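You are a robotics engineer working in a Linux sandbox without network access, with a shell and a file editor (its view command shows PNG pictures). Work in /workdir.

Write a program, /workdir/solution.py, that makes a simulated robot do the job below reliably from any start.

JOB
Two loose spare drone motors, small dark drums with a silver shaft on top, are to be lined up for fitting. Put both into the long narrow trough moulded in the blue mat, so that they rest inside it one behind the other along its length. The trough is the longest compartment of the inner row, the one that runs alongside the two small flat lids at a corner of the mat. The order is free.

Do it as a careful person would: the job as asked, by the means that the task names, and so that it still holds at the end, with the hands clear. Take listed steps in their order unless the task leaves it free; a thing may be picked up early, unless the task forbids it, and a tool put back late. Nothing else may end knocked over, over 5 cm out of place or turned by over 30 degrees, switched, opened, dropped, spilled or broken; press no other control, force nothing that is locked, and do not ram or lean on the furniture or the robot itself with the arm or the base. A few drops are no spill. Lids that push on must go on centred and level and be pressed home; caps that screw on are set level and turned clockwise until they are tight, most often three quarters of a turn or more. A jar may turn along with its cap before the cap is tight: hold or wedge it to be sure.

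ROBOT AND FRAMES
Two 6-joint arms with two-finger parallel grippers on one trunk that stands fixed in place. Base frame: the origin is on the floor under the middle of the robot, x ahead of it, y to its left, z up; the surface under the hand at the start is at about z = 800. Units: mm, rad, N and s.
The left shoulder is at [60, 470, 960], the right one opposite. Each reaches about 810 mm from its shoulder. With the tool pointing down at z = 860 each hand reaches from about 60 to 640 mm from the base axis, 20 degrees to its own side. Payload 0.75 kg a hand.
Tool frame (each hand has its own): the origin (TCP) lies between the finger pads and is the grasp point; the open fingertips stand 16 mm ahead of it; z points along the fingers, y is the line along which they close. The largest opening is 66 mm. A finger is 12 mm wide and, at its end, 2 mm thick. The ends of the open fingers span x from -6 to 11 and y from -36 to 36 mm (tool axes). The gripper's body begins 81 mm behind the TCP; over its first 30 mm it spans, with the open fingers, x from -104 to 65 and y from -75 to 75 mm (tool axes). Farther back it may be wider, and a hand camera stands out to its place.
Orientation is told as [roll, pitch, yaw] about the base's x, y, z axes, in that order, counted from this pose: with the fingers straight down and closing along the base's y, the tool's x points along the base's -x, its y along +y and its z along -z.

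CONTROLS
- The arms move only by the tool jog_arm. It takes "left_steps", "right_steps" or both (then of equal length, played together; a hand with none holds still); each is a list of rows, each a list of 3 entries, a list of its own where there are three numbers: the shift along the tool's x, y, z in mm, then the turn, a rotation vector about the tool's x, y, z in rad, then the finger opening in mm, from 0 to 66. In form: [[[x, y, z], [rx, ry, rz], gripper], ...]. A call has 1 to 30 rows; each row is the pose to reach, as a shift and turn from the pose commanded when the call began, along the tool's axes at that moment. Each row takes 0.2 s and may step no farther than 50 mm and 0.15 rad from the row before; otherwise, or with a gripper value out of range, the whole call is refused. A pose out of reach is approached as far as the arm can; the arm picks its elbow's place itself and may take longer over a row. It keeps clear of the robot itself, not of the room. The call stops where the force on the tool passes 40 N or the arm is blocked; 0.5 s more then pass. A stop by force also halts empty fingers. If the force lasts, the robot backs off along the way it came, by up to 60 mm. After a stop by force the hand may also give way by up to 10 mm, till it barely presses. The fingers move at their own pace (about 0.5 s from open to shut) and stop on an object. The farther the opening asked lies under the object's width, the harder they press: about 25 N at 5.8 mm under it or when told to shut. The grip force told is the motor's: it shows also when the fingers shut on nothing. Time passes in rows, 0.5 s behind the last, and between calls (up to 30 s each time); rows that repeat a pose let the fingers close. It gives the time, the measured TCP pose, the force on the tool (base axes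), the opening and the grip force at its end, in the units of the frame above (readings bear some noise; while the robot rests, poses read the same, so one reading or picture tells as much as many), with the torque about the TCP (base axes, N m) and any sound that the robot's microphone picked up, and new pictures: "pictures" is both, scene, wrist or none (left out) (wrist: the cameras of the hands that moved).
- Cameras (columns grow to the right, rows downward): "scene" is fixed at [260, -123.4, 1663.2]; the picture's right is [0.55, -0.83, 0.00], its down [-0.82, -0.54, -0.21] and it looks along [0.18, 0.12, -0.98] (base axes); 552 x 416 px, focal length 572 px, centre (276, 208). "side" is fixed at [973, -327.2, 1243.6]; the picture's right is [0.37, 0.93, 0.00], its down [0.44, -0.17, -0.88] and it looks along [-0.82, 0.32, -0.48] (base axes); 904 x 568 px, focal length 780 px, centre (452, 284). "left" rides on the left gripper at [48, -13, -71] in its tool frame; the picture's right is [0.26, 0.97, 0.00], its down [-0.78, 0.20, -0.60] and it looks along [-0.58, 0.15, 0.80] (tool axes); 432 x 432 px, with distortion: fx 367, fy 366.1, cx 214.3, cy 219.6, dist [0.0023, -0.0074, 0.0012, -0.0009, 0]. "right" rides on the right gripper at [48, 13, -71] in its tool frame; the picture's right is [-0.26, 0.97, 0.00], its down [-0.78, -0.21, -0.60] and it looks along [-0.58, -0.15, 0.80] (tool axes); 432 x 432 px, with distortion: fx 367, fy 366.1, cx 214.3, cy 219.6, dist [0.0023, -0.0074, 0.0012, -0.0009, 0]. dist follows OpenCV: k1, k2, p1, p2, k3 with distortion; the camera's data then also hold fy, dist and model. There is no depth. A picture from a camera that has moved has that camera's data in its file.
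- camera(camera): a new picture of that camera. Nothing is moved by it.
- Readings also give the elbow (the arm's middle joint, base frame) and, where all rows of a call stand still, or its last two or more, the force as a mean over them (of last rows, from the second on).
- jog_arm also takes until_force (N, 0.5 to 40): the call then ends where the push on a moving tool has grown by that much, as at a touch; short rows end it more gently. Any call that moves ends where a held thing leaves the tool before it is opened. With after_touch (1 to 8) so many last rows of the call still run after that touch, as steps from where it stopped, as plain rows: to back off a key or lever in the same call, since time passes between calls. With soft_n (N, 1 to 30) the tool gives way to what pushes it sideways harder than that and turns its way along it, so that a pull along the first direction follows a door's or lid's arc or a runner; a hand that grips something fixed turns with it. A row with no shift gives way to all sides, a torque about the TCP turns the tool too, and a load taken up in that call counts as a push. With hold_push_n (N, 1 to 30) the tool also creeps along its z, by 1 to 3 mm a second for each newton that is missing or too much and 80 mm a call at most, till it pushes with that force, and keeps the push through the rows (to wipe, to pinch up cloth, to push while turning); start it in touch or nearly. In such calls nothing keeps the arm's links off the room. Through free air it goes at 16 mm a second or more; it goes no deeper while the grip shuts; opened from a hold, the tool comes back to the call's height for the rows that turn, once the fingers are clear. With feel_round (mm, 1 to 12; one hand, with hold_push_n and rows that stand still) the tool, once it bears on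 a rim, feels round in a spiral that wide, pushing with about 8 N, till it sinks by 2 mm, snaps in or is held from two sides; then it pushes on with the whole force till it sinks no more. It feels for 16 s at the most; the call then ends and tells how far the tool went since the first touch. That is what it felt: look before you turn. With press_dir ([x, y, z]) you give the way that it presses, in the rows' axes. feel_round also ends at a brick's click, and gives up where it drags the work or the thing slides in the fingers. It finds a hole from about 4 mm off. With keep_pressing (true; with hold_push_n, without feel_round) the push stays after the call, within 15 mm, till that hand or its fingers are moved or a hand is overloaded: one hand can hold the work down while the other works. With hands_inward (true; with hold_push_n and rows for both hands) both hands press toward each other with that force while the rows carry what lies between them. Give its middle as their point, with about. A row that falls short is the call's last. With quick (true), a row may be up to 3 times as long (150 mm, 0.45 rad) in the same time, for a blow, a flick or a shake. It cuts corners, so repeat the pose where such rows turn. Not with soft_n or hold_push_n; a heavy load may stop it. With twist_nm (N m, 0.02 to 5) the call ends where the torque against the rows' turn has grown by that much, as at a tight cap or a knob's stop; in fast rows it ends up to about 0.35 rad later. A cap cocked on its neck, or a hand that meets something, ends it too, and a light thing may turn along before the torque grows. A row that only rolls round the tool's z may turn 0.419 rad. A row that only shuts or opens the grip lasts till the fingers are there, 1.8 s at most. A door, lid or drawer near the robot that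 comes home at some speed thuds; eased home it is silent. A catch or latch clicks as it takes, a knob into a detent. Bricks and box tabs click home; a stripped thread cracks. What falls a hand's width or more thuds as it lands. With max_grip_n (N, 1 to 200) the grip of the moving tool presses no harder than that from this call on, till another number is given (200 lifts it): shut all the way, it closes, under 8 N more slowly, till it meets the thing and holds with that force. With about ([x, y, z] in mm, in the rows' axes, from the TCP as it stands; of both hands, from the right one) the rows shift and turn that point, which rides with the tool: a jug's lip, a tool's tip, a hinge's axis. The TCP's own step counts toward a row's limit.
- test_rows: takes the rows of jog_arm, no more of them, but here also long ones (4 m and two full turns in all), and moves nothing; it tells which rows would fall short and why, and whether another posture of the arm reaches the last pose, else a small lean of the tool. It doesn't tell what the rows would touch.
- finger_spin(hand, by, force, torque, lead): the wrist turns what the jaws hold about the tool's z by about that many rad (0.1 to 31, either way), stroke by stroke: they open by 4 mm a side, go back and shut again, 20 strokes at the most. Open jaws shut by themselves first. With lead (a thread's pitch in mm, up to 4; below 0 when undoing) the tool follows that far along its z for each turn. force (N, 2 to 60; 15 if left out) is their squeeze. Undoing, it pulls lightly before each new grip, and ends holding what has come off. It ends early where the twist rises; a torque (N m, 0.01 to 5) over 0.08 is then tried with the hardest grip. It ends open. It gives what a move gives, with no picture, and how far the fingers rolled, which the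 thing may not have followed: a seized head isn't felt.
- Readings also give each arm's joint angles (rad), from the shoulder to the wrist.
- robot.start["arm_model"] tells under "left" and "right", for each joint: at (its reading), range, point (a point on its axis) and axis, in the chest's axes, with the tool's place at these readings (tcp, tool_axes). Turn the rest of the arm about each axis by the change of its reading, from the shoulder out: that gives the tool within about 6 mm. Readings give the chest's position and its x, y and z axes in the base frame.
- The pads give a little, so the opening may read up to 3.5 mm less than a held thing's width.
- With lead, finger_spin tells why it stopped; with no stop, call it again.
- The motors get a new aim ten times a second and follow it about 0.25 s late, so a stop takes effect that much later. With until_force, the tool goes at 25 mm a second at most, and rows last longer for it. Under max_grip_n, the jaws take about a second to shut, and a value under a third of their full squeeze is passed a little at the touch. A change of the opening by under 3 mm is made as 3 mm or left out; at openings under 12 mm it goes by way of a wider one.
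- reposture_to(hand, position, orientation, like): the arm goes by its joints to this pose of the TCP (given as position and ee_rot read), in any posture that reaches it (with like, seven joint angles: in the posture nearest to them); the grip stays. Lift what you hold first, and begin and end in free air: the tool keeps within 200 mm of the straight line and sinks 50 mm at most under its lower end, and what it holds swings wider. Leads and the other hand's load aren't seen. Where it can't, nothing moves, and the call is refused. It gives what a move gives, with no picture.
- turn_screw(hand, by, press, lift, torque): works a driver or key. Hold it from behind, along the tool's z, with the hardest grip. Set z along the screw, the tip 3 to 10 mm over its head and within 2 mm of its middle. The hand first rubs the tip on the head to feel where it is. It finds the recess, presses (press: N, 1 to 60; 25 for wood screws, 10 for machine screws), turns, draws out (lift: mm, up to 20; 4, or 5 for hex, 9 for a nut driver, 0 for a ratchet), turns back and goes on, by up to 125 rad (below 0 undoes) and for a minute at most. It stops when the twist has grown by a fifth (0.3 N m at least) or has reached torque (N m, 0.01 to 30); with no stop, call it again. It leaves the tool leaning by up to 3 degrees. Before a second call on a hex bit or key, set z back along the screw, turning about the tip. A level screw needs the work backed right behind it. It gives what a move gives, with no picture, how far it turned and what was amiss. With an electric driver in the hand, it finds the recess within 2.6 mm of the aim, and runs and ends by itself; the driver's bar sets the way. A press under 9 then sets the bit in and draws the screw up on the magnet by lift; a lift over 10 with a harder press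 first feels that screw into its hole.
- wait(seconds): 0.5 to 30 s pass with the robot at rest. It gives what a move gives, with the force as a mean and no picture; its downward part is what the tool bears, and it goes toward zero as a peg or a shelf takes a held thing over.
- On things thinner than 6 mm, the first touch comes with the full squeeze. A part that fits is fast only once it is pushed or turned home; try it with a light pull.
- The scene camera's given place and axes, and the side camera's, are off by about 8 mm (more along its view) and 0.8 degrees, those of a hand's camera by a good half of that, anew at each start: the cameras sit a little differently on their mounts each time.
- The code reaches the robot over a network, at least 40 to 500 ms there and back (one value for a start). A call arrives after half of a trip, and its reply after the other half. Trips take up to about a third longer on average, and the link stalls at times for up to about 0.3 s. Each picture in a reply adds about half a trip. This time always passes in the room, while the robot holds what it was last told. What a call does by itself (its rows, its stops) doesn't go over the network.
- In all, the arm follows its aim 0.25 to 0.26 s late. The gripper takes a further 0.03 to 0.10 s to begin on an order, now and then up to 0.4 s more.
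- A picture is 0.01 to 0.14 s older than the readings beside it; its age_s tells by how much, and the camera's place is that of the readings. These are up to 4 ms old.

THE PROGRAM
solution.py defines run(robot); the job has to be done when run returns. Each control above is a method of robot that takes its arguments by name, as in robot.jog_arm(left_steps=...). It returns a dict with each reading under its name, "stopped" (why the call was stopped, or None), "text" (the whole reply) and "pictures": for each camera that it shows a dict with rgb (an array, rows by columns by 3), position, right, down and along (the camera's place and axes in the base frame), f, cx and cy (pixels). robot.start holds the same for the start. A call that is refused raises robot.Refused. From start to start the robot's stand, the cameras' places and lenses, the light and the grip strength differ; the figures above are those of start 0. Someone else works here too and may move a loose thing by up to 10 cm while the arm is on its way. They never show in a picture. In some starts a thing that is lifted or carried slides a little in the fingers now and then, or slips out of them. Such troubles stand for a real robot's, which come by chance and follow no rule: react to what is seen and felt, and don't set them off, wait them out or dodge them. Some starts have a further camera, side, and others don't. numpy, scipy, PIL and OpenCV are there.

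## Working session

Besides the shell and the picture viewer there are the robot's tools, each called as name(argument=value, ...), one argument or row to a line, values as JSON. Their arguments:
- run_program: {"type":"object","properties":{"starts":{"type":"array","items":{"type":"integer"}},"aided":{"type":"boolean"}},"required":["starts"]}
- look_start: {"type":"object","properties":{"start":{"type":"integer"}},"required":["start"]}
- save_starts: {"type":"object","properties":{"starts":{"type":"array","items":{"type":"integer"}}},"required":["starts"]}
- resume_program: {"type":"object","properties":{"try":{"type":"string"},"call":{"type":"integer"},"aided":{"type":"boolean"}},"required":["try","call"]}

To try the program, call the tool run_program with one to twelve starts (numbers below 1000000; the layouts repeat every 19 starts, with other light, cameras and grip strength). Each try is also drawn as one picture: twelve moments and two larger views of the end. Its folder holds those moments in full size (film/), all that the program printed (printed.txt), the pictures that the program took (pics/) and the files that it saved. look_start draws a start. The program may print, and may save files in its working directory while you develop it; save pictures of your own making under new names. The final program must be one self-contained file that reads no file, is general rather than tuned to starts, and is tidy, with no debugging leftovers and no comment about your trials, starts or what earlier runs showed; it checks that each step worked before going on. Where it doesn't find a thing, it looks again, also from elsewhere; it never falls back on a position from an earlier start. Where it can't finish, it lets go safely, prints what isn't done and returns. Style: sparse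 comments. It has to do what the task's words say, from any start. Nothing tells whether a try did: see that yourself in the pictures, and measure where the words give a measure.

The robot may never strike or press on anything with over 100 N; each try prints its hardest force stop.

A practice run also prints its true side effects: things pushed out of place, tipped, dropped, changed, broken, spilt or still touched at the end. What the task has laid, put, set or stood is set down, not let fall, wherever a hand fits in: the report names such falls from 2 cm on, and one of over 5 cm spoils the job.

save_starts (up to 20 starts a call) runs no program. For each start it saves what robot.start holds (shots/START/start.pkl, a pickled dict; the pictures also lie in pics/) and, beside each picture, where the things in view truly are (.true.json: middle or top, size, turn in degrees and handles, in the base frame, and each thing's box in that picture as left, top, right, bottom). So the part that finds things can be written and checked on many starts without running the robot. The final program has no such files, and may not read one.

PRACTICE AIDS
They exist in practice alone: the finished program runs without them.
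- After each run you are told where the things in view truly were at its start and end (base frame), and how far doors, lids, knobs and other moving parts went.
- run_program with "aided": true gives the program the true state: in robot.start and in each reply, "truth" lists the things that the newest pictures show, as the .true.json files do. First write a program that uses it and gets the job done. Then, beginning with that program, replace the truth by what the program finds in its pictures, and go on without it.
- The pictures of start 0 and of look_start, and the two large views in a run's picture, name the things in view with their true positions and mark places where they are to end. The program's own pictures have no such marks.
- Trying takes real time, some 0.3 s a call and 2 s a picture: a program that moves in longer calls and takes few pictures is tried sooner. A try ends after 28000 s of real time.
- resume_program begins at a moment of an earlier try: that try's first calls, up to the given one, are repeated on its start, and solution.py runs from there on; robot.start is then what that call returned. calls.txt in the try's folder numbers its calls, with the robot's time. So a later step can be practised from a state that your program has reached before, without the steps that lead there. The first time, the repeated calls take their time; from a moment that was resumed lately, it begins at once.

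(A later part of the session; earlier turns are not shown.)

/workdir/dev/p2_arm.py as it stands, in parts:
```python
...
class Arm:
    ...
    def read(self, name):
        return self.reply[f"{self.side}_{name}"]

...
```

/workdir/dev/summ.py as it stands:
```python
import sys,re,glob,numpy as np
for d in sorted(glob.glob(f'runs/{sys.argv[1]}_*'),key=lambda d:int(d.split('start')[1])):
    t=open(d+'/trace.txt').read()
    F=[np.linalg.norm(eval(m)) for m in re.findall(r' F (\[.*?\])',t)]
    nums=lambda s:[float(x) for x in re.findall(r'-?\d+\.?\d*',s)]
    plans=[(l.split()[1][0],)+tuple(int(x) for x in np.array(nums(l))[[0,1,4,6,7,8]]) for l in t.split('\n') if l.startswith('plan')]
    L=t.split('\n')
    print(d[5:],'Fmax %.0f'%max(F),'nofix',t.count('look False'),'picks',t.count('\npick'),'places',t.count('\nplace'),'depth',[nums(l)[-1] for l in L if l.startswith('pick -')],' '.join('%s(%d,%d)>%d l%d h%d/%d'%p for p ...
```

run_program(
  starts=[37,38,39,40,41,42,43,44,45,46,47,48],
)

```text
start 37: the program ran to its end; ended at 96 s after 34 calls; force stops 0; side effects: none; picture: runs/014_start37/film.png
truly, at the start (base frame, mm): spare motor middle [440.0, 60.0, 804.0], turned -90.0 degrees; long mat tray top [537.0, 8.0, 802.0], turned -90.0 degrees; spare motor middle [460.0, -10.0, 804.0], turned -90.0 degrees; spare motor's bell middle [440.0, 60.0, 813.0], turned to -0.0 degrees (shut 0.0, open 360.0); spare motor's bell middle [460.0, -10.0, 813.0], turned to -0.0 degrees (shut 0.0, open 360.0); silicone work mat middle [447.0, -125.0, 803.0], turned -90.0 degrees; outer screw box lid middle [579.0, 61.0, 807.0], turned to -0.0 degrees (shut 0.0, open 150.0); black wire of the yellow pack middle [668.0, 185.0, 817.0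]; plug of the yellow pack middle [665.0, 237.0, 809.0], turned 0.0 degrees; battery pack middle [665.0, 110.0, 824.0], turned -90.0 degrees; inner screw box lid middle [579.0, -15.0, 807.0], turned to -0.0 degrees (shut 0.0, open 150.0); red wire of the yellow pack middle [677.0, 185.0, 817.0]; pitch stick middle [714.0, 286.0, 863.0], turned to 0.0 degrees (shut -25.0, open 25.0); pitch gimbal middle [714.0, 286.0, 839.0], turned to -0.0 degrees (shut -25.0, open 25.0); plug of the red pack middle [660.0, 27.0, 809.0], turned 0.0 degrees; throttle stick middle [703.0, 374.0, 861.0], turned to -25.0 degrees (shut -25.0, open 25.0)
truly, at the end (base frame, mm): spare motor middle [536.0, 69.0, 804.0], turned -88.0 degrees; long mat tray top [537.0, 8.0, 802.0], turned -90.0 degrees; spare motor middle [536.0, -52.0, 804.0], turned -90.0 degrees; silicone work mat middle [448.0, -125.0, 803.0], turned -90.0 degrees; brass insert middle [645.0, -380.0, 822.0], slid to 0.0 (shut 0.0, open 5.0); printed camera mount middle [645.0, -380.0, 812.0], turned -90.0 degrees; circuit board middle [650.0, -310.0, 806.0], turned -90.0 degrees; circuit board middle [650.0, -260.0, 806.0], turned -82.0 degrees; spare motor's bell middle [536.0, 69.0, 813.0], turned to -2.1 degrees (shut 0.0, open 360.0); throttle stick middle [703.0, 374.0, 861.0], turned to -25.0 degrees (shut -25.0, open 25.0)
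truly, parts that move: spare motor's bell turns from 0 (shut) to 360 (open) degrees: -0 at the start, -0 to -0 on the way, -0 at the end; spare motor's bell turns from 0 (shut) to 360 (open) degrees: -0 at the start, -0 to -0 on the way, 0 at the end; outer screw box lid turns from 0 (shut) to 150 (open) degrees: -0 at the start, -0 to -0 on the way, -0 at the end; inner screw box lid turns from 0 (shut) to 150 (open) degrees: -0 at the start, -0 to -0 on the way, -0 at the end; pitch stick turns from -25 (shut) to 25 (open) degrees: 0 at the start, 0 to 0 on the way, 0 at the end; pitch gimbal turns from -25 (shut) to 25 (open) degrees: -0 at the start, -0 to -0 on the way, -0 at the end; throttle stick turns from -25 (shut) to 25 (open) degrees: -25 at the start, -25 to -25 on the way, -25 at the end; spare motor's bell turns from 0 (shut) to 360 (open) degrees: -0.8 at the start, -0.8 to -0.8 on the way, -0.8 at the end
Both motors rest in the trough.

start 38: the program ran to its end; ended at 101 s after 45 calls; force stops 0; side effects: none; picture: runs/014_start38/film.png
truly, at the start (base frame, mm): spare motor middle [440.0, -40.0, 804.0], turned -90.0 degrees; long mat tray top [537.0, -92.0, 802.0], turned -90.0 degrees; spare motor middle [460.0, -110.0, 804.0], turned -90.0 degrees; spare motor's bell middle [440.0, -40.0, 813.0], turned to -0.0 degrees (shut 0.0, open 360.0); spare motor's bell middle [460.0, -110.0, 813.0], turned to -0.0 degrees (shut 0.0, open 360.0); outer screw box lid middle [579.0, -39.0, 807.0], turned to -0.0 degrees (shut 0.0, open 150.0); inner screw box lid middle [579.0, -114.0, 807.0], turned to -0.0 degrees (shut 0.0, open 150.0); silicone work mat middle [448.0, -225.0, 803.0], turned -90.0 degrees; black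 wire of the yellow pack middle [668.0, 85.0, 817.0]; battery pack middle [665.0, 10.0, 824.0], turned -90.0 degrees; plug of the yellow pack middle [665.0, 137.0, 809.0], turned 0.0 degrees; red wire of the yellow pack middle [677.0, 85.0, 817.0]; plug of the red pack middle [660.0, -73.0, 809.0], turned 0.0 degrees; pitch stick middle [714.0, 186.0, 863.0], turned to 0.0 degrees (shut -25.0, open 25.0); pitch gimbal middle [714.0, 186.0, 839.0], turned to -0.0 degrees (shut -25.0, open 25.0); black wire of the red pack middle [663.0, -125.0, 817.0]
truly, at the end (base frame, mm): spare motor middle [537.0, -92.0, 804.0], turned -87.0 degrees; long mat tray top [537.0, -92.0, 802.0], turned -90.0 degrees; spare motor middle [539.0, -152.0, 804.0], turned -57.0 degrees; silicone work mat middle [448.0, -225.0, 803.0], turned -90.0 degrees; spare motor's bell middle [539.0, -152.0, 813.0], turned to -0.6 degrees (shut 0.0, open 360.0); circuit board middle [650.0, -360.0, 806.0], turned -82.0 degrees; brass insert middle [645.0, -480.0, 822.0], slid to 0.0 (shut 0.0, open 5.0); circuit board middle [650.0, -410.0, 806.0], turned -90.0 degrees; nut driver middle [650.0, 429.0, 815.0], turned 175.0 degrees; printed camera mount middle [645.0, -480.0, 812.0], turned -90.0 degrees; spare motor's bell middle [537.0, -92.0, 813.0], turned to 22.6 degrees (shut 0.0, open 360.0); inner screw box lid middle [579.0, -114.0, 807.0], turned to -0.0 degrees (shut 0.0, open 150.0); battery pack middle [660.0, -200.0, 824.0], turned -90.0 degrees
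truly, parts that move: spare motor's bell turns from 0 (shut) to 360 (open) degrees: -0 at the start, -0 to -0 on the way, -0 at the end; spare motor's bell turns from 0 (shut) to 360 (open) degrees: -0 at the start, -0 to -0 on the way, -0 at the end; outer screw box lid turns from 0 (shut) to 150 (open) degrees: -0 at the start, -0 to -0 on the way, -0 at the end; inner screw box lid turns from 0 (shut) to 150 (open) degrees: -0 at the start, -0 to -0 on the way, -0 at the end; pitch stick turns from -25 (shut) to 25 (open) degrees: 0 at the start, 0 to 0 on the way, 0 at the end; pitch gimbal turns from -25 (shut) to 25 (open) degrees: -0 at the start, -0 to -0 on the way, -0 at the end; throttle stick turns from -25 (shut) to 25 (open) degrees: -25 at the start, -25 to -25 on the way, -25 at the end; spare motor's bell turns from 0 (shut) to 360 (open) degrees: -0 at the start, -0 to -0 on the way, -0 at the end
Trouble: the motor isn't where it was.
Trouble: the right arm was stopped: stopped in row 9 (right hand): the
Both motors rest in the trough.

start 39: the program ran to its end; ended at 98 s after 35 calls; force stops 0; side effects: none; picture: runs/014_start39/film.png
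truly, at the start (base frame, mm): spare motor middle [440.0, 10.0, 804.0], turned -90.0 degrees; long mat tray top [536.0, -42.0, 802.0], turned -90.0 degrees; spare motor middle [460.0, -60.0, 804.0], turned -90.0 degrees; silicone work mat middle [447.0, -175.0, 803.0], turned -90.0 degrees; spare motor's bell middle [460.0, -60.0, 813.0], turned to -0.0 degrees (shut 0.0, open 360.0); spare motor's bell middle [440.0, 10.0, 813.0], turned to -0.0 degrees (shut 0.0, open 360.0); inner screw box lid middle [579.0, -65.0, 807.0], turned to -0.0 degrees (shut 0.0, open 150.0); battery pack middle [660.0, -150.0, 824.0], turned -90.0 degrees; outer screw box lid middle [579.0, 11.0, 807.0], turned to -0.0 degrees (shut 0.0, open 150.0); black wire of the red pack middle [663.0, -75.0, 817.0]; circuit board middle [650.0, -310.0, 806.0], turned -82.0 degrees; red wire of the red pack middle [672.0, -75.0, 817.0]; plug of the red pack middle [660.0, -23.0, 809.0], turned 0.0 degrees; circuit board middle [650.0, -360.0, 806.0], turned -90.0 degrees; brass insert middle [645.0, -430.0, 822.0], slid to 0.0 (shut 0.0, open 5.0); battery pack middle [740.0, -120.0, 824.0], turned -90.0 degrees
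truly, at the end (base frame, mm): spare motor middle [536.0, -42.0, 804.0], turned -88.0 degrees; long mat tray top [537.0, -42.0, 802.0], turned -90.0 degrees; spare motor middle [535.0, -99.0, 804.0], turned -90.0 degrees; silicone work mat middle [448.0, -175.0, 803.0], turned -90.0 degrees; brass insert middle [645.0, -430.0, 822.0], slid to 0.0 (shut 0.0, open 5.0); printed camera mount middle [645.0, -430.0, 812.0], turned -90.0 degrees; circuit board middle [650.0, -360.0, 806.0], turned -90.0 degrees; circuit board middle [650.0, -310.0, 806.0], turned -82.0 degrees; spare motor's bell middle [535.0, -99.0, 813.0], turned to 0.3 degrees (shut 0.0, open 360.0); throttle stick middle [703.0, 324.0, 861.0], turned to -25.0 degrees (shut -25.0, open 25.0)
truly, parts that move: spare motor's bell turns from 0 (shut) to 360 (open) degrees: -0 at the start, -0 to -0 on the way, 0 at the end; spare motor's bell turns from 0 (shut) to 360 (open) degrees: -0 at the start, -0 to -0 on the way, -0 at the end; inner screw box lid turns from 0 (shut) to 150 (open) degrees: -0 at the start, -0 to -0 on the way, -0 at the end; outer screw box lid turns from 0 (shut) to 150 (open) degrees: -0 at the start, -0 to -0 on the way, -0 at the end; brass insert slides from 0 (shut) to 5 (open) mm: 0 at the start, 0 to 0 on the way, 0 at the end; throttle stick turns from -25 (shut) to 25 (open) degrees: -25 at the start, -25 to -25 on the way, -25 at the end; spare motor's bell turns from 0 (shut) to 360 (open) degrees: -0.1 at the start, -0.1 to -0.1 on the way, -0.1 at the end; spare motor's bell turns from 0 (shut) to 360 (open) degrees: 0.1 at the start, 0.1 to 0.1 on the way, 0.1 at the end
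Trouble: the motor isn't where it was.
Both motors rest in the trough.

start 40: the program ran to its end; ended at 97 s after 34 calls; force stops 0; side effects: none; picture: runs/014_start40/film.png
truly, at the start (base frame, mm): spare motor middle [440.0, 60.0, 804.0], turned -90.0 degrees; long mat tray top [537.0, 8.0, 802.0], turned -90.0 degrees; spare motor middle [460.0, -10.0, 804.0], turned -90.0 degrees; silicone work mat middle [448.0, -125.0, 803.0], turned -90.0 degrees; spare motor's bell middle [460.0, -10.0, 813.0], turned to -0.0 degrees (shut 0.0, open 360.0); spare motor's bell middle [440.0, 60.0, 813.0], turned to -0.0 degrees (shut 0.0, open 360.0); inner screw box lid middle [579.0, -14.0, 807.0], turned to -0.0 degrees (shut 0.0, open 150.0); outer screw box lid middle [579.0, 61.0, 807.0], turned to -0.0 degrees (shut 0.0, open 150.0); battery pack middle [660.0, -100.0, 824.0], turned -90.0 degrees; black wire of the red pack middle [663.0, -25.0, 817.0]; red wire of the red pack middle [672.0, -25.0, 817.0]; plug of the red pack middle [660.0, 27.0, 809.0], turned 0.0 degrees; circuit board middle [650.0, -260.0, 806.0], turned -82.0 degrees; battery pack middle [665.0, 110.0, 824.0], turned -90.0 degrees; black wire of the yellow pack middle [668.0, 185.0, 817.0]; circuit board middle [650.0, -310.0, 806.0], turned -90.0 degrees
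truly, at the end (base frame, mm): spare motor middle [538.0, 68.0, 804.0], turned -91.0 degrees; long mat tray top [537.0, 8.0, 802.0], turned -90.0 degrees; spare motor middle [537.0, -51.0, 804.0], turned -87.0 degrees; silicone work mat middle [448.0, -125.0, 803.0], turned -90.0 degrees; brass insert middle [645.0, -380.0, 822.0], slid to 0.0 (shut 0.0, open 5.0); printed camera mount middle [645.0, -380.0, 812.0], turned -90.0 degrees; circuit board middle [650.0, -310.0, 806.0], turned -90.0 degrees; throttle stick middle [703.0, 374.0, 861.0], turned to -25.0 degrees (shut -25.0, open 25.0); spare motor's bell middle [538.0, 68.0, 813.0], turned to 2.2 degrees (shut 0.0, open 360.0)
truly, parts that move: spare motor's bell turns from 0 (shut) to 360 (open) degrees: -0 at the start, -0 to -0 on the way, 0 at the end; spare motor's bell turns from 0 (shut) to 360 (open) degrees: -0 at the start, -0 to -0 on the way, -0 at the end; inner screw box lid turns from 0 (shut) to 150 (open) degrees: -0 at the start, -0 to -0 on the way, -0 at the end; outer screw box lid turns from 0 (shut) to 150 (open) degrees: -0 at the start, -0 to -0 on the way, -0 at the end; throttle stick turns from -25 (shut) to 25 (open) degrees: -25 at the start, -25 to -25 on the way, -25 at the end; spare motor's bell turns from 0 (shut) to 360 (open) degrees: -0 at the start, -0 to -0 on the way, -0 at the end; spare motor's bell turns from 0 (shut) to 360 (open) degrees: 0 at the start, 0 to 0 on the way, 0 at the end; spare motor's bell turns from 0 (shut) to 360 (open) degrees: 0 at the start, 0 to 0 on the way, 0 at the end
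Both motors rest in the trough.

start 41: the program ran to its end; ended at 110 s after 40 calls; force stops 0; side effects: none; picture: runs/014_start41/film.png
truly, at the start (base frame, mm): spare motor middle [440.0, -40.0, 804.0], turned -90.0 degrees; long mat tray top [536.0, -92.0, 802.0], turned -90.0 degrees; spare motor middle [460.0, -110.0, 804.0], turned -90.0 degrees; spare motor's bell middle [440.0, -40.0, 813.0], turned to -0.0 degrees (shut 0.0, open 360.0); spare motor's bell middle [460.0, -110.0, 813.0], turned to -0.0 degrees (shut 0.0, open 360.0); outer screw box lid middle [579.0, -39.0, 807.0], turned to -0.0 degrees (shut 0.0, open 150.0); silicone work mat middle [447.0, -225.0, 803.0], turned -90.0 degrees; inner screw box lid middle [579.0, -115.0, 807.0], turned to -0.0 degrees (shut 0.0, open 150.0); battery pack middle [665.0, 10.0, 824.0], turned -90.0 degrees; black wire of the yellow pack middle [668.0, 85.0, 817.0]; plug of the yellow pack middle [665.0, 137.0, 809.0], turned 0.0 degrees; red wire of the yellow pack middle [677.0, 85.0, 817.0]; plug of the red pack middle [660.0, -73.0, 809.0], turned 0.0 degrees; pitch stick middle [714.0, 186.0, 863.0], turned to 0.0 degrees (shut -25.0, open 25.0); black wire of the red pack middle [663.0, -125.0, 817.0]; pitch gimbal middle [714.0, 186.0, 839.0], turned to -0.0 degrees (shut -25.0, open 25.0)
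truly, at the end (base frame, mm): spare motor middle [537.0, -92.0, 804.0], turned -98.0 degrees; long mat tray top [537.0, -92.0, 802.0], turned -90.0 degrees; spare motor middle [539.0, -151.0, 804.0], turned -86.0 degrees; silicone work mat middle [448.0, -225.0, 803.0], turned -90.0 degrees; spare motor's bell middle [539.0, -151.0, 813.0], turned to -1.8 degrees (shut 0.0, open 360.0); circuit board middle [650.0, -360.0, 806.0], turned -82.0 degrees; circuit board middle [650.0, -410.0, 806.0], turned -90.0 degrees; brass insert middle [645.0, -480.0, 822.0], slid to 0.0 (shut 0.0, open 5.0); spare motor's bell middle [537.0, -92.0, 813.0], turned to 6.7 degrees (shut 0.0, open 360.0); printed camera mount middle [645.0, -480.0, 812.0], turned -90.0 degrees; inner screw box lid middle [579.0, -114.0, 807.0], turned to -0.0 degrees (shut 0.0, open 150.0); battery pack middle [660.0, -200.0, 824.0], turned -90.0 degrees
truly, parts that move: spare motor's bell turns from 0 (shut) to 360 (open) degrees: -0 at the start, -0 to -0 on the way, -0 at the end; spare motor's bell turns from 0 (shut) to 360 (open) degrees: -0 at the start, -0 to -0 on the way, -0 at the end; outer screw box lid turns from 0 (shut) to 150 (open) degrees: -0 at the start, -0 to -0 on the way, -0 at the end; inner screw box lid turns from 0 (shut) to 150 (open) degrees: -0 at the start, -0 to -0 on the way, -0 at the end; pitch stick turns from -25 (shut) to 25 (open) degrees: 0 at the start, 0 to 0 on the way, 0 at the end; pitch gimbal turns from -25 (shut) to 25 (open) degrees: -0 at the start, -0 to -0 on the way, -0 at the end; throttle stick turns from -25 (shut) to 25 (open) degrees: -25 at the start, -25 to -25 on the way, -25 at the end; spare motor's bell turns from 0 (shut) to 360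 (open) degrees: -0 at the start, -0 to -0 on the way, -0 at the end
Trouble: the motor isn't where it was.
Both motors rest in the trough.

start 42: the program ran to its end; ended at 76 s after 32 calls; force stops 0; side effects: none; picture: runs/014_start42/film.png
truly, at the start (base frame, mm): spare motor middle [440.0, 10.0, 804.0], turned -90.0 degrees; long mat tray top [536.0, -42.0, 802.0], turned -90.0 degrees; spare motor middle [460.0, -60.0, 804.0], turned -90.0 degrees; spare motor's bell middle [440.0, 10.0, 813.0], turned to -0.0 degrees (shut 0.0, open 360.0); spare motor's bell middle [460.0, -60.0, 813.0], turned to -0.0 degrees (shut 0.0, open 360.0); outer screw box lid middle [579.0, 11.0, 807.0], turned to -0.0 degrees (shut 0.0, open 150.0); silicone work mat middle [447.0, -175.0, 803.0], turned -90.0 degrees; inner screw box lid middle [579.0, -65.0, 807.0], turned to -0.0 degrees (shut 0.0, open 150.0); battery pack middle [665.0, 60.0, 824.0], turned -90.0 degrees; black wire of the yellow pack middle [668.0, 135.0, 817.0]; red wire of the yellow pack middle [677.0, 135.0, 817.0]; plug of the yellow pack middle [665.0, 187.0, 809.0], turned 0.0 degrees; plug of the red pack middle [660.0, -23.0, 809.0], turned 0.0 degrees; black wire of the red pack middle [663.0, -75.0, 817.0]; red wire of the red pack middle [672.0, -75.0, 817.0]; pitch stick middle [714.0, 236.0, 863.0], turned to 0.0 degrees (shut -25.0, open 25.0)
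truly, at the end (base frame, mm): spare motor middle [535.0, -42.0, 804.0], turned -91.0 degrees; long mat tray top [537.0, -42.0, 802.0], turned -90.0 degrees; spare motor middle [536.0, -100.0, 804.0], turned -92.0 degrees; silicone work mat middle [448.0, -175.0, 803.0], turned -90.0 degrees; brass insert middle [645.0, -430.0, 822.0], slid to 0.0 (shut 0.0, open 5.0); printed camera mount middle [645.0, -430.0, 812.0], turned -90.0 degrees; circuit board middle [650.0, -360.0, 806.0], turned -90.0 degrees; circuit board middle [650.0, -310.0, 806.0], turned -82.0 degrees; spare motor's bell middle [536.0, -100.0, 813.0], turned to 1.5 degrees (shut 0.0, open 360.0); nut driver middle [650.0, 479.0, 815.0], turned 175.0 degrees; throttle stick middle [703.0, 324.0, 861.0], turned to -25.0 degrees (shut -25.0, open 25.0)
truly, parts that move: spare motor's bell turns from 0 (shut) to 360 (open) degrees: -0 at the start, -0 to -0 on the way, 0 at the end; spare motor's bell turns from 0 (shut) to 360 (open) degrees: -0 at the start, -0 to -0 on the way, -0 at the end; outer screw box lid turns from 0 (shut) to 150 (open) degrees: -0 at the start, -0 to -0 on the way, -0 at the end; inner screw box lid turns from 0 (shut) to 150 (open) degrees: -0 at the start, -0 to -0 on the way, -0 at the end; pitch stick turns from -25 (shut) to 25 (open) degrees: 0 at the start, 0 to 0 on the way, 0 at the end; throttle stick turns from -25 (shut) to 25 (open) degrees: -25 at the start, -25 to -25 on the way, -25 at the end; spare motor's bell turns from 0 (shut) to 360 (open) degrees: 0.1 at the start, 0.1 to 0.1 on the way, 0.1 at the end; spare motor's bell turns from 0 (shut) to 360 (open) degrees: 0.1 at the start, 0.1 to 0.1 on the way, 0.1 at the end
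Both motors rest in the trough.

start 43: the program ran to its end; ended at 89 s after 34 calls; force stops 0; side effects: none; picture: runs/014_start43/film.png
truly, at the start (base frame, mm): spare motor middle [440.0, 60.0, 804.0], turned -90.0 degrees; long mat tray top [537.0, 8.0, 802.0], turned -90.0 degrees; spare motor middle [460.0, -10.0, 804.0], turned -90.0 degrees; silicone work mat middle [448.0, -125.0, 803.0], turned -90.0 degrees; spare motor's bell middle [460.0, -10.0, 813.0], turned to -0.0 degrees (shut 0.0, open 360.0); spare motor's bell middle [440.0, 60.0, 813.0], turned to -0.0 degrees (shut 0.0, open 360.0); inner screw box lid middle [579.0, -14.0, 807.0], turned to -0.0 degrees (shut 0.0, open 150.0); battery pack middle [660.0, -100.0, 824.0], turned -90.0 degrees; outer screw box lid middle [579.0, 61.0, 807.0], turned to -0.0 degrees (shut 0.0, open 150.0); circuit board middle [650.0, -260.0, 806.0], turned -82.0 degrees; black wire of the red pack middle [663.0, -25.0, 817.0]; red wire of the red pack middle [672.0, -25.0, 817.0]; circuit board middle [650.0, -310.0, 806.0], turned -90.0 degrees
truly, at the end (base frame, mm): spare motor middle [540.0, 69.0, 804.0], turned -85.0 degrees; long mat tray top [537.0, 8.0, 802.0], turned -90.0 degrees; spare motor middle [536.0, -50.0, 804.0], turned -87.0 degrees; silicone work mat middle [448.0, -125.0, 803.0], turned -90.0 degrees; brass insert middle [645.0, -380.0, 822.0], slid to 0.0 (shut 0.0, open 5.0); printed camera mount middle [645.0, -380.0, 812.0], turned -90.0 degrees; circuit board middle [650.0, -310.0, 806.0], turned -90.0 degrees; circuit board middle [650.0, -260.0, 806.0], turned -82.0 degrees; spare motor's bell middle [540.0, 69.0, 813.0], turned to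 -4.5 degrees (shut 0.0, open 360.0); plug of the yellow pack middle [665.0, 237.0, 809.0], turned 0.0 degrees
truly, parts that move: spare motor's bell turns from 0 (shut) to 360 (open) degrees: -0 at the start, -0 to -0 on the way, 0 at the end; spare motor's bell turns from 0 (shut) to 360 (open) degrees: -0 at the start, -0 to -0 on the way, -0 at the end; inner screw box lid turns from 0 (shut) to 150 (open) degrees: -0 at the start, -0 to -0 on the way, -0 at the end; outer screw box lid turns from 0 (shut) to 150 (open) degrees: -0 at the start, -0 to -0 on the way, -0 at the end; brass insert slides from 0 (shut) to 5 (open) mm: 0 at the start, 0 to 0 on the way, 0 at the end; throttle stick turns from -25 (shut) to 25 (open) degrees: -25 at the start, -25 to -25 on the way, -25 at the end; spare motor's bell turns from 0 (shut) to 360 (open) degrees: 0 at the start, 0 to 0 on the way, 0 at the end; spare motor's bell turns from 0 (shut) to 360 (open) degrees: 1.3 at the start, 1.3 to 1.3 on the way, 1.3 at the end
Both motors rest in the trough.

start 44: the program ran to its end; ended at 188 s after 73 calls; force stops 0; side effects: none; picture: runs/014_start44/film.png
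truly, at the start (base frame, mm): spare motor middle [440.0, -40.0, 804.0], turned -90.0 degrees; long mat tray top [537.0, -92.0, 802.0], turned -90.0 degrees; spare motor middle [460.0, -110.0, 804.0], turned -90.0 degrees; spare motor's bell middle [440.0, -40.0, 813.0], turned to -0.0 degrees (shut 0.0, open 360.0); silicone work mat middle [448.0, -225.0, 803.0], turned -90.0 degrees; spare motor's bell middle [460.0, -110.0, 813.0], turned to -0.0 degrees (shut 0.0, open 360.0); inner screw box lid middle [579.0, -114.0, 807.0], turned to -0.0 degrees (shut 0.0, open 150.0); outer screw box lid middle [579.0, -39.0, 807.0], turned to -0.0 degrees (shut 0.0, open 150.0); battery pack middle [660.0, -200.0, 824.0], turned -90.0 degrees; black wire of the red pack middle [663.0, -125.0, 817.0]; red wire of the red pack middle [672.0, -125.0, 817.0]; plug of the red pack middle [660.0, -73.0, 809.0], turned 0.0 degrees; battery pack middle [665.0, 10.0, 824.0], turned -90.0 degrees; black wire of the yellow pack middle [668.0, 85.0, 817.0]; plug of the yellow pack middle [665.0, 137.0, 809.0], turned 0.0 degrees; red wire of the yellow pack middle [677.0, 85.0, 817.0]
truly, at the end (base frame, mm): spare motor middle [536.0, -89.0, 804.0], turned -70.0 degrees; long mat tray top [537.0, -92.0, 802.0], turned -90.0 degrees; spare motor middle [538.0, -151.0, 804.0], turned -86.0 degrees; silicone work mat middle [448.0, -225.0, 803.0], turned -90.0 degrees; spare motor's bell middle [538.0, -151.0, 813.0], turned to -0.4 degrees (shut 0.0, open 360.0); circuit board middle [650.0, -360.0, 806.0], turned -82.0 degrees; circuit board middle [650.0, -410.0, 806.0], turned -90.0 degrees; printed camera mount middle [645.0, -480.0, 812.0], turned -90.0 degrees; spare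 motor's bell middle [536.0, -89.0, 813.0], turned to -22.1 degrees (shut 0.0, open 360.0); inner screw box lid middle [579.0, -114.0, 807.0], turned to -0.0 degrees (shut 0.0, open 150.0); battery pack middle [660.0, -200.0, 824.0], turned -90.0 degrees
truly, parts that move: spare motor's bell turns from 0 (shut) to 360 (open) degrees: -0 at the start, -0 to -0 on the way, -0 at the end; spare motor's bell turns from 0 (shut) to 360 (open) degrees: -0 at the start, -0 to -0 on the way, -0 at the end; inner screw box lid turns from 0 (shut) to 150 (open) degrees: -0 at the start, -0 to -0 on the way, -0 at the end; outer screw box lid turns from 0 (shut) to 150 (open) degrees: -0 at the start, -0 to -0 on the way, -0 at the end; throttle stick turns from -25 (shut) to 25 (open) degrees: -25 at the start, -25 to -25 on the way, -25 at the end; spare motor's bell turns from 0 (shut) to 360 (open) degrees: 0.3 at the start, 0.3 to 0.3 on the way, 0.3 at the end; spare motor's bell turns from 0 (shut) to 360 (open) degrees: 0.3 at the start, 0.3 to 0.3 on the way, 0.3 at the end; spare motor's bell turns from 0 (shut) to 360 (open) degrees: 0.3 at the start, 0.3 to 0.3 on the way, 0.3 at the end
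Trouble: the motor isn't where it was.
Trouble: the right arm was stopped: stopped in row 11 (right hand): th
Trouble: the right arm was stopped: stopped in row 5 (right hand): the
Trouble: the right arm was stopped: stopped in row 4 (right hand): the
Both motors rest in the trough.

start 45: the program ran to its end; ended at 99 s after 38 calls; force stops 0; side effects: none; picture: runs/014_start45/film.png
truly, at the start (base frame, mm): spare motor middle [440.0, 10.0, 804.0], turned -90.0 degrees; long mat tray top [536.0, -42.0, 802.0], turned -90.0 degrees; spare motor middle [460.0, -60.0, 804.0], turned -90.0 degrees; spare motor's bell middle [440.0, 10.0, 813.0], turned to -0.0 degrees (shut 0.0, open 360.0); silicone work mat middle [447.0, -175.0, 803.0], turned -90.0 degrees; spare motor's bell middle [460.0, -60.0, 813.0], turned to -0.0 degrees (shut 0.0, open 360.0); outer screw box lid middle [579.0, 11.0, 807.0], turned to -0.0 degrees (shut 0.0, open 150.0); inner screw box lid middle [579.0, -65.0, 807.0], turned to -0.0 degrees (shut 0.0, open 150.0); battery pack middle [660.0, -150.0, 824.0], turned -90.0 degrees; battery pack middle [665.0, 60.0, 824.0], turned -90.0 degrees; black wire of the yellow pack middle [668.0, 135.0, 817.0]; black wire of the red pack middle [663.0, -75.0, 817.0]; circuit board middle [650.0, -310.0, 806.0], turned -82.0 degrees; red wire of the yellow pack middle [677.0, 135.0, 817.0]; plug of the yellow pack middle [665.0, 187.0, 809.0], turned 0.0 degrees; red wire of the red pack middle [672.0, -75.0, 817.0]
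truly, at the end (base frame, mm): spare motor middle [539.0, -63.0, 804.0], turned -87.0 degrees; long mat tray top [537.0, -42.0, 802.0], turned -90.0 degrees; spare motor middle [539.0, -104.0, 804.0], turned -82.0 degrees; silicone work mat middle [448.0, -175.0, 803.0], turned -90.0 degrees; brass insert middle [645.0, -430.0, 822.0], slid to 0.0 (shut 0.0, open 5.0); printed camera mount middle [645.0, -430.0, 812.0], turned -90.0 degrees; spare motor's bell middle [539.0, -104.0, 813.0], turned to -1.1 degrees (shut 0.0, open 360.0); circuit board middle [650.0, -360.0, 806.0], turned -90.0 degrees; circuit board middle [650.0, -310.0, 806.0], turned -82.0 degrees; throttle stick middle [703.0, 324.0, 861.0], turned to -25.0 degrees (shut -25.0, open 25.0); spare motor's bell middle [539.0, -63.0, 813.0], turned to -2.9 degrees (shut 0.0, open 360.0)
truly, parts that move: spare motor's bell turns from 0 (shut) to 360 (open) degrees: -0 at the start, -0 to -0 on the way, 0 at the end; spare motor's bell turns from 0 (shut) to 360 (open) degrees: -0 at the start, -0 to -0 on the way, -0 at the end; outer screw box lid turns from 0 (shut) to 150 (open) degrees: -0 at the start, -0 to -0 on the way, -0 at the end; inner screw box lid turns from 0 (shut) to 150 (open) degrees: -0 at the start, -0 to -0 on the way, -0 at the end; throttle stick turns from -25 (shut) to 25 (open) degrees: -25 at the start, -25 to -25 on the way, -25 at the end; spare motor's bell turns from 0 (shut) to 360 (open) degrees: -0 at the start, -0 to -0 on the way, -0 at the end; spare motor's bell turns from 0 (shut) to 360 (open) degrees: -0 at the start, -0 to -0 on the way, -0 at the end; spare motor's bell turns from 0 (shut) to 360 (open) degrees: -0 at the start, -0 to -0 on the way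, -0 at the end
Trouble: the motor isn't where it was.
Both motors rest in the trough.

start 46: the program ran to its end; ended at 92 s after 34 calls; force stops 0; side effects: none; picture: runs/014_start46/film.png
truly, at the start (base frame, mm): spare motor middle [440.0, 60.0, 804.0], turned -90.0 degrees; long mat tray top [537.0, 8.0, 802.0], turned -90.0 degrees; spare motor middle [460.0, -10.0, 804.0], turned -90.0 degrees; silicone work mat middle [447.0, -125.0, 803.0], turned -90.0 degrees; spare motor's bell middle [460.0, -10.0, 813.0], turned to -0.0 degrees (shut 0.0, open 360.0); spare motor's bell middle [440.0, 60.0, 813.0], turned to -0.0 degrees (shut 0.0, open 360.0); inner screw box lid middle [579.0, -15.0, 807.0], turned to -0.0 degrees (shut 0.0, open 150.0); outer screw box lid middle [579.0, 61.0, 807.0], turned to -0.0 degrees (shut 0.0, open 150.0)
truly, at the end (base frame, mm): spare motor middle [537.0, 66.0, 804.0], turned -93.0 degrees; long mat tray top [537.0, 8.0, 802.0], turned -90.0 degrees; spare motor middle [536.0, -50.0, 804.0], turned -88.0 degrees; silicone work mat middle [448.0, -125.0, 803.0], turned -90.0 degrees; brass insert middle [645.0, -380.0, 822.0], slid to 0.0 (shut 0.0, open 5.0); printed camera mount middle [645.0, -380.0, 812.0], turned -90.0 degrees; circuit board middle [650.0, -310.0, 806.0], turned -90.0 degrees; circuit board middle [650.0, -260.0, 806.0], turned -82.0 degrees; spare motor's bell middle [537.0, 66.0, 813.0], turned to 2.7 degrees (shut 0.0, open 360.0)
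truly, parts that move: spare motor's bell turns from 0 (shut) to 360 (open) degrees: -0 at the start, -0 to -0 on the way, -0 at the end; spare motor's bell turns from 0 (shut) to 360 (open) degrees: -0 at the start, -0.3 to -0 on the way, -0.3 at the end; inner screw box lid turns from 0 (shut) to 150 (open) degrees: -0 at the start, -0 to -0 on the way, -0 at the end; outer screw box lid turns from 0 (shut) to 150 (open) degrees: -0 at the start, -0 to -0 on the way, -0 at the end; throttle stick turns from -25 (shut) to 25 (open) degrees: -25 at the start, -25 to -25 on the way, -25 at the end; spare motor's bell turns from 0 (shut) to 360 (open) degrees: 0.1 at the start, 0.1 to 0.1 on the way, 0.1 at the end; spare motor's bell turns from 0 (shut) to 360 (open) degrees: 0.1 at the start, 0.1 to 0.1 on the way, 0.1 at the end; spare motor's bell turns from 0 (shut) to 360 (open) degrees: 0.1 at the start, 0.1 to 0.1 on the way, 0.1 at the end
Both motors rest in the trough.

start 47: the program ran to its end; ended at 78 s after 31 calls; force stops 0; side effects: none; picture: runs/014_start47/film.png
truly, at the start (base frame, mm): spare motor middle [440.0, -40.0, 804.0], turned -90.0 degrees; long mat tray top [537.0, -92.0, 802.0], turned -90.0 degrees; spare motor middle [460.0, -110.0, 804.0], turned -90.0 degrees; spare motor's bell middle [440.0, -40.0, 813.0], turned to -0.0 degrees (shut 0.0, open 360.0); spare motor's bell middle [460.0, -110.0, 813.0], turned to -0.0 degrees (shut 0.0, open 360.0); outer screw box lid middle [579.0, -39.0, 807.0], turned to -0.0 degrees (shut 0.0, open 150.0); silicone work mat middle [448.0, -225.0, 803.0], turned -90.0 degrees; inner screw box lid middle [579.0, -114.0, 807.0], turned to -0.0 degrees (shut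 0.0, open 150.0); black wire of the yellow pack middle [668.0, 85.0, 817.0]; plug of the yellow pack middle [665.0, 137.0, 809.0], turned 0.0 degrees; battery pack middle [665.0, 10.0, 824.0], turned -90.0 degrees; red wire of the yellow pack middle [677.0, 85.0, 817.0]; plug of the red pack middle [660.0, -73.0, 809.0], turned 0.0 degrees; pitch stick middle [714.0, 186.0, 863.0], turned to 0.0 degrees (shut -25.0, open 25.0); pitch gimbal middle [714.0, 186.0, 839.0], turned to -0.0 degrees (shut -25.0, open 25.0); throttle stick middle [703.0, 274.0, 861.0], turned to -25.0 degrees (shut -25.0, open 25.0)
truly, at the end (base frame, mm): spare motor middle [534.0, -91.0, 804.0], turned -86.0 degrees; long mat tray top [537.0, -92.0, 802.0], turned -90.0 degrees; spare motor middle [539.0, -149.0, 804.0], turned -86.0 degrees; silicone work mat middle [448.0, -225.0, 803.0], turned -90.0 degrees; spare motor's bell middle [539.0, -149.0, 813.0], turned to -4.2 degrees (shut 0.0, open 360.0); circuit board middle [650.0, -360.0, 806.0], turned -82.0 degrees; circuit board middle [650.0, -410.0, 806.0], turned -90.0 degrees; brass insert middle [645.0, -480.0, 822.0], slid to 0.0 (shut 0.0, open 5.0); nut driver middle [650.0, 429.0, 815.0], turned 175.0 degrees; spare motor's bell middle [534.0, -91.0, 813.0], turned to -4.1 degrees (shut 0.0, open 360.0); printed camera mount middle [645.0, -480.0, 812.0], turned -90.0 degrees; inner screw box lid middle [579.0, -114.0, 807.0], turned to -0.0 degrees (shut 0.0, open 150.0); battery pack middle [660.0, -200.0, 824.0], turned -90.0 degrees
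truly, parts that move: spare motor's bell turns from 0 (shut) to 360 (open) degrees: -0 at the start, -0 to 0.1 on the way, 0.1 at the end; spare motor's bell turns from 0 (shut) to 360 (open) degrees: -0 at the start, -0 to -0 on the way, -0 at the end; outer screw box lid turns from 0 (shut) to 150 (open) degrees: -0 at the start, -0 to -0 on the way, -0 at the end; inner screw box lid turns from 0 (shut) to 150 (open) degrees: -0 at the start, -0 to -0 on the way, -0 at the end; pitch stick turns from -25 (shut) to 25 (open) degrees: 0 at the start, 0 to 0 on the way, 0 at the end; pitch gimbal turns from -25 (shut) to 25 (open) degrees: -0 at the start, -0 to -0 on the way, -0 at the end; throttle stick turns from -25 (shut) to 25 (open) degrees: -25 at the start, -25 to -25 on the way, -25 at the end; spare motor's bell turns from 0 (shut) to 360 (open) degrees: -0.7 at the start, -0.7 to -0.7 on the way, -0.7 at the end
Trouble: the right arm was stopped: stopped in row 3 (right hand): the
Both motors rest in the trough.

start 48: the program ran to its end; ended at 82 s after 32 calls; force stops 0; side effects: none; picture: runs/014_start48/film.png
truly, at the start (base frame, mm): spare motor middle [440.0, 10.0, 804.0], turned -90.0 degrees; long mat tray top [536.0, -42.0, 802.0], turned -90.0 degrees; spare motor middle [460.0, -60.0, 804.0], turned -90.0 degrees; spare motor's bell middle [440.0, 10.0, 813.0], turned to -0.0 degrees (shut 0.0, open 360.0); spare motor's bell middle [460.0, -60.0, 813.0], turned to -0.0 degrees (shut 0.0, open 360.0); silicone work mat middle [447.0, -175.0, 803.0], turned -90.0 degrees; inner screw box lid middle [579.0, -65.0, 807.0], turned to -0.0 degrees (shut 0.0, open 150.0); outer screw box lid middle [579.0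, 11.0, 807.0], turned to -0.0 degrees (shut 0.0, open 150.0)
truly, at the end (base frame, mm): spare motor middle [537.0, -43.0, 804.0], turned -91.0 degrees; long mat tray top [537.0, -42.0, 802.0], turned -90.0 degrees; spare motor middle [539.0, -99.0, 804.0], turned -91.0 degrees; silicone work mat middle [448.0, -175.0, 803.0], turned -90.0 degrees; brass insert middle [645.0, -430.0, 822.0], slid to 0.0 (shut 0.0, open 5.0); printed camera mount middle [645.0, -430.0, 812.0], turned -90.0 degrees; circuit board middle [650.0, -360.0, 806.0], turned -90.0 degrees; circuit board middle [650.0, -310.0, 806.0], turned -82.0 degrees; spare motor's bell middle [539.0, -99.0, 813.0], turned to 1.3 degrees (shut 0.0, open 360.0); nut driver middle [650.0, 479.0, 815.0], turned 175.0 degrees; throttle stick middle [703.0, 324.0, 861.0], turned to -25.0 degrees (shut -25.0, open 25.0)
truly, parts that move: spare motor's bell turns from 0 (shut) to 360 (open) degrees: -0 at the start, -0 to -0 on the way, 0 at the end; spare motor's bell turns from 0 (shut) to 360 (open) degrees: -0 at the start, -0 to -0 on the way, -0 at the end; inner screw box lid turns from 0 (shut) to 150 (open) degrees: -0 at the start, -0 to -0 on the way, -0 at the end; outer screw box lid turns from 0 (shut) to 150 (open) degrees: -0 at the start, -0 to -0 on the way, -0 at the end; throttle stick turns from -25 (shut) to 25 (open) degrees: -25 at the start, -25 to -25 on the way, -25 at the end; spare motor's bell turns from 0 (shut) to 360 (open) degrees: -0 at the start, -0 to -0 on the way, -0 at the end; spare motor's bell turns from 0 (shut) to 360 (open) degrees: 1.2 at the start, 1.2 to 1.2 on the way, 1.2 at the end; spare motor's bell turns from 0 (shut) to 360 (open) degrees: 1.2 at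 the start, 1.2 to 1.2 on the way, 1.2 at the end
Both motors rest in the trough.
```

```bash
cd /workdir; python3 dev/summ.py 014 | cut -c1-330; for s in 45 47; do echo == $s; grep -v "look T\|loose" runs/014_start$s/trace.txt | tail -n 22 | cut -c1-150; done
```

```text
014_start37 Fmax 29 nofix 0 picks 8 places 6 depth [2.9, 2.7] l(-6,185)>194 l22 h-12/-12 r(13,116)>73 l25 h12/12
014_start38 Fmax 25 nofix 0 picks 13 places 6 depth [3.4, 3.2, 3.7] r(14,115)>132 l16 h12/12 r(32,64)>73 l16 h12/12 r(-6,185)>132 l16 h12/12 r(51,154)>132 l16 h0/12
014_start39 Fmax 27 nofix 0 picks 9 places 6 depth [3.3, 2.6] r(12,116)>73 l16 h12/12 r(-8,185)>132 l25 h12/12 r(33,150)>132 l25 h12/12
014_start40 Fmax 32 nofix 0 picks 8 places 6 depth [3.6, 2.8] l(-6,185)>194 l19 h-12/-12 r(14,116)>73 l22 h12/12
014_start41 Fmax 27 nofix 0 picks 10 places 7 depth [3.4, 3.1] r(14,116)>73 l16 h12/12 r(-50,112)>73 l16 h12/12 r(-6,185)>132 l16 h12/12
014_start42 Fmax 29 nofix 0 picks 8 places 6 depth [3.1, 2.5] r(12,115)>73 l16 h12/12 r(-7,185)>132 l25 h12/12
014_start43 Fmax 30 nofix 0 picks 8 places 6 depth [2.8, 2.9] l(-8,185)>194 l22 h-12/-12 r(14,116)>73 l22 h12/12
014_start44 Fmax 31 nofix 0 picks 21 places 9 depth [3.4, 3.3, 3.6, 3.4, 6.7] r(14,116)>73 l16 h12/12 r(-34,94)>73 l16 h12/12 r(-7,186)>132 l16 h12/12 r(42,146)>132 l16 h12/12 r(41,151)>132 l16 h24/12 r(80,128)>132 l16 h0/12
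014_start45 Fmax 26 nofix 0 picks 9 places 6 depth [3.5, 2.9] r(14,115)>73 l16 h12/12 r(-60,129)>73 l16 h12/12 r(-6,185)>121 l25 h12/12
014_start46 Fmax 31 nofix 0 picks 8 places 6 depth [3.0, 2.6] l(-6,185)>194 l19 h-12/-12 r(14,116)>73 l22 h12/12
014_start47 Fmax 28 nofix 0 picks 8 places 4 depth [3.2, 3.1] r(14,115)>73 l16 h12/12 r(-6,186)>132 l16 h12/12
014_start48 Fmax 30 nofix 0 picks 8 places 6 depth [3.3, 2.4] r(12,116)>73 l16 h12/12 r(-7,185)>132 l25 h12/12
== 45
   #25 t70.9 right by [ 18.    4.9 -39.3] miss [ 2.5 -1.2  0.6] F [-6.4, -8.8, 3.4] gap 46.4 0.0
pick 42 [ -7.4 185.1   2.4] [0.3 0.6] [ 3.8  3.1 41.1] -35.5
   #26 t73.4 right by [  9.1   4.7 -29.7] miss [ 1.6 -1.   0.3] F [-11.4, -17.4, 2.4] gap 46.4 0.0
pick 10 [ -6.8 185.8   1.9] [0.5 0.3] [1.9 2.1 9.7] -6.4
   #27 t75.6 right by [  2.    2.5 -13.2] miss [0.7 1.6 3.7] F [-13.8, -19.5, 4.7] gap 46.7 0.3
pick -3.7 [ -7.3 185.3   2.4] [0.5 0. ] [ 1.  -1.2 -0.2] 2.9
held [-0.4 -0.2  1.5] [ -8.8 186.    3. ] [ 0.5 -0.3] 2.8
   #30 t80.5 right by [ 0.  0. 15.] miss [ 0.4 -0.6 -0.7] F [0.1, -2.2, -9.2] gap 26.2 20.3
held [-0.4 -0.2  1.6] [ -8.4 184.4  17.9] [0.4 0.4] 2.8
   #31 t84.2 right by [ 95.6 -65.5   0.4] miss [-0.7  1.3  0. ] F [-9.7, -10.3, 3.0] gap 26.2 20.8
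held [-0.1 -0.1  1.3] [ 89.7 127.5  18.2] [ 0.  -0.8] 2.9
place 15.0 [ 0.4  6.5 16.2]
   #32 t86.2 right by [-0.2 -6.1 -7.6] miss [0.7 0.1 0.9] F [2.0, 2.8, 2.9] gap 26.2 20.9
held [-0.1 -0.1  1.2] [ 89.6 123.5  11.9] [ 0.5 -0.4] 3.0
place 8.5 [0.4 2.5 9.9]
   #33 t88.6 right by [ -0.3  -2.3 -13.6] miss [2.1 0.1 4.1] F [3.8, 5.4, 8.0] gap 26.2 20.7
held [ 0.  -0.   0.9] [ 90.8 119.4   3.1] [ 0.3 -0.3] 3.2
place -3.7 [ 1.5 -1.6  1.1]
   #36 t93.8 right by [-25.5  -5.7  54.6] miss [-1.   2.3  2.9] F [17.0, 17.9, -3.9] gap 38.4 0.1
set down at [ 91.  112.5   2.7] [-0.   0.3]
   #37 t98.7 right by [-212.1 -313.2  140.3] miss [-2.  -1.8  4.9] F [8.7, 3.9, 1.7] gap 38.4 0.0
Both motors rest in the trough.
== 47
set down at [90.6 75.8  4. ] [-0.1  0.9]
plan right [ -6. 186.   2.] [ 89.25 132.     2.  ] [16. 12. 12.] 46.0
   #18 t47.7 right by [-105.3  105.1   26.8] miss [ 0.1 -0.4  1.4] F [-13.0, -18.1, -2.0] gap 46.2 0.1
pick 90 [ -5.6 185.7   1.6] [-0.8  1.6] [-0.4 -1.2 88.9] -82.3
   #19 t49.8 right by [ 12.9   0.7 -45.1] miss [ 1.5 -1.2  0.2] F [-0.1, 1.3, 5.6] gap 46.2 0.0
pick 42 [ -5.8 186.    1.8] [-0.8  1.1] [ 1.8  2.  42.8] -38.3
   #20 t52.7 right by [  6.9   3.6 -31.9] miss [ 1.  -1.   0.3] F [-9.9, -13.0, 3.1] gap 46.2 0.1
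pick 10 [ -5.7 186.2   1.8] [-0.8  0.4] [ 0.9  1.8 10. ] -6.7
   #21 t55.0 right by [  1.5   2.2 -13.6] miss [0.7 0.1 4.3] F [-12.2, -14.8, 8.2] gap 46.6 0.5
pick -3.7 [ -5.9 185.7   2.1] [-0.2  0. ] [ 1.2  0.4 -0.4] 3.1
held [2.  0.  0.3] [ -6.2 186.2   2.4] [-0.   0.3] 3.2
   #24 t61.0 right by [ 0. -0. 15.] miss [-0.2 -0.5 -3.8] F [-0.3, 1.0, -9.4] gap 26.4 20.3
held [2.  0.  0.4] [ -6.8 185.4  13.7] [0.5 0.8] 3.1
   #25 t63.1 right by [ 0.  -0.   3.8] miss [ 0.3 -0.2 -0.7] F [2.2, 3.0, -9.1] gap 26.4 20.8
held [2.  0.  0.4] [ -6.6 185.5  16.8] [0.4 0.7] 3.1
   #26 t66.9 right by [ 93.3 -54.5   0.8] miss [ 0.4  1.3 -0.6] F [-11.8, -10.4, 2.1] gap 28.2 0.2
held [ 6.5  0.1 13.3] [ 86.2 130.7   3.8] [-0.1  1.4] -10.5
place 15.0 [-3.1 -1.3  1.8]
Trouble: the right arm was stopped: stopped in row 3 (right hand): the held thing left the tool; the commanded pose is now the measured one.
   #29 t72.8 right by [-10.2  -2.4  36.6] miss [-1.5  1.6  4.2] F [21.5, 18.2, -3.5] gap 37.4 0.1
   #30 t77.8 right by [-230.4 -275.8  139.4] miss [-3.7 -1.6  4.2] F [12.1, 6.5, 2.3] gap 37.4 0.0
Both motors rest in the trough.
```

```bash
cd /workdir; cat > dev/t34.py <<'E'
import pickle,numpy as np,glob,re
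np.set_printoptions(precision=1,suppress=True)
LOG,LOOKS=pickle.load(open('runs/014_start45/log.pkl','rb'))
for i in range(31,37):
    n,kw,r=LOG[i]; print(i,r['right_position'],r['right_finger_gap'],r['right_ft_force'],np.round(kw['right_steps'][-1][0],1),np.round(np.array(r['right_joint angles'])*1000))
# shift between last held measurement and set down, over all runs
for f in sorted(glob.glob('runs/01[234]_*/trace.txt')):
    L=open(f).read().split('\n'); last=None; out=[]
    for l in L:
        nums=[float(x) for x in re.findall(r'-?\d+\.?\d*',l)]
        if l.startswith('held'): last=np.array(nums[3:5])
        if l.startswith('set down'): out.append((np.array(nums[:2])-last).round(1).tolist())
    print(f[5:16],out,end='; ')
E
python3 dev/t34.py
```

```text
31 [537.4, -47.1, 838.5] 26.2 [-9.7, -10.3, 3.0] [-52.6 -89.8  63.1] [ 820.  923.    0.  913. -379.  963.  733.]
32 [537.9, -53.1, 831.8] 26.2 [2.0, 2.8, 2.9] [10.2 -7.   8.3] [ 813.  929.    0.  918. -375.  970.  721.]
33 [539.7, -55.3, 822.3] 26.2 [3.8, 5.4, 8.0] [ 4.1 -0.5 11.4] [ 810.  941.    0.  929. -387.  951.  733.]
34 [539.6, -55.6, 822.4] 26.2 [-4.3, -5.9, 1.8] [-7.1  0.8 -8.9] [ 810.  942.    0.  927. -389.  955.  733.]
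35 [538.6, -53.4, 822.2] 38.1 [5.7, 9.0, 2.7] [0. 0. 0.] [ 813.  941.    0.  929. -386.  948.  737.]
36 [512.1, -56.8, 879.7] 38.4 [17.0, 17.9, -3.9] [ -8.7  -0.1 -78.6] [ 845.  773.    0. 1052. -389.  991.  752.]
012_start10 [[-0.9, 0.4], [0.6, 0.1]]; 012_start15 [[-0.1, 0.5], [-0.3, 0.0]]; 012_start16 [[-1.0, 0.7], [0.8, -0.1]]; 012_start19 [[0.5, 4.1], [-0.2, 0.4]]; 012_start20 [[0.1, 0.8], [-0.5, 0.0]]; 012_start21 [[-0.6, -0.1], [0.4, -0.2]]; 012_start22 [[0.4, 0.5], [0.9, -1.1]]; 012_start23 [[-1.8, -0.8], [0.3, 0.8]]; 012_start24 [[0.7, 0.0], [0.4, 0.0]]; 012_start25 [[-0.2, 2.6], [-0.1, 0.4]]; 013_start23 [[-0.6, -0.2]]; 013_start26 [[-0.1, 0.3], [-0.1, 1.1]]; 013_start27 [[0.5, -0.4], [-0.3, -0.2]]; 013_start28 [[0.2, -1.2], [-0.4, 0.2]]; 013_start29 [[-1.3, 0.0], [0.3, 0.6]]; 013_start30 [[0.8, -0.8]]; 013_start31 [[-0.6, 2.1], [-0.7, 0.5]]; 013_start32 [[0.4, 1.2], [0.2, 0.8]]; 013_start33 [[0.1, 0.3], [-1.4, 0.5]]; 013_start34 [[-1.1, 0.2], [-0.5, 3.2]]; 013_start35 [[0.2, 0.9], [0.2, -0.2]]; 013_start36 [[0.6, 0.1], [0.1, 0.0]]; 014_start37 [[0.1, 0.5], [-1.3, -0.3]]; 014_start38 [[-0.2, 0.2], [0.7, 1.8]]; 014_start39 [[0.1, 0.0], [0.4, -0.2]]; 014_start40 [[0.7, -0.3], [-0.2, 0.8]]; 014_start41 [[0.8, 1.1], [0.0, 2.1]]; 014_start42 [[-1.1, 0.0], [-0.4, 0.1]]; 014_start43 [[0.9, -0.3], [0.2, -0.1]]; 014_start44 [[-0.2, 0.4], [-0.7, 3.4]]; 014_start45 [[0.0, -0.3], [0.2, -6.9]]; 014_start46 [[0.8, -1.0], [-0.7, 0.3]]; 014_start47 [[0.0, 0.0]]; 014_start48 [[0.2, 0.8], [0.1, -0.1]]; 
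```

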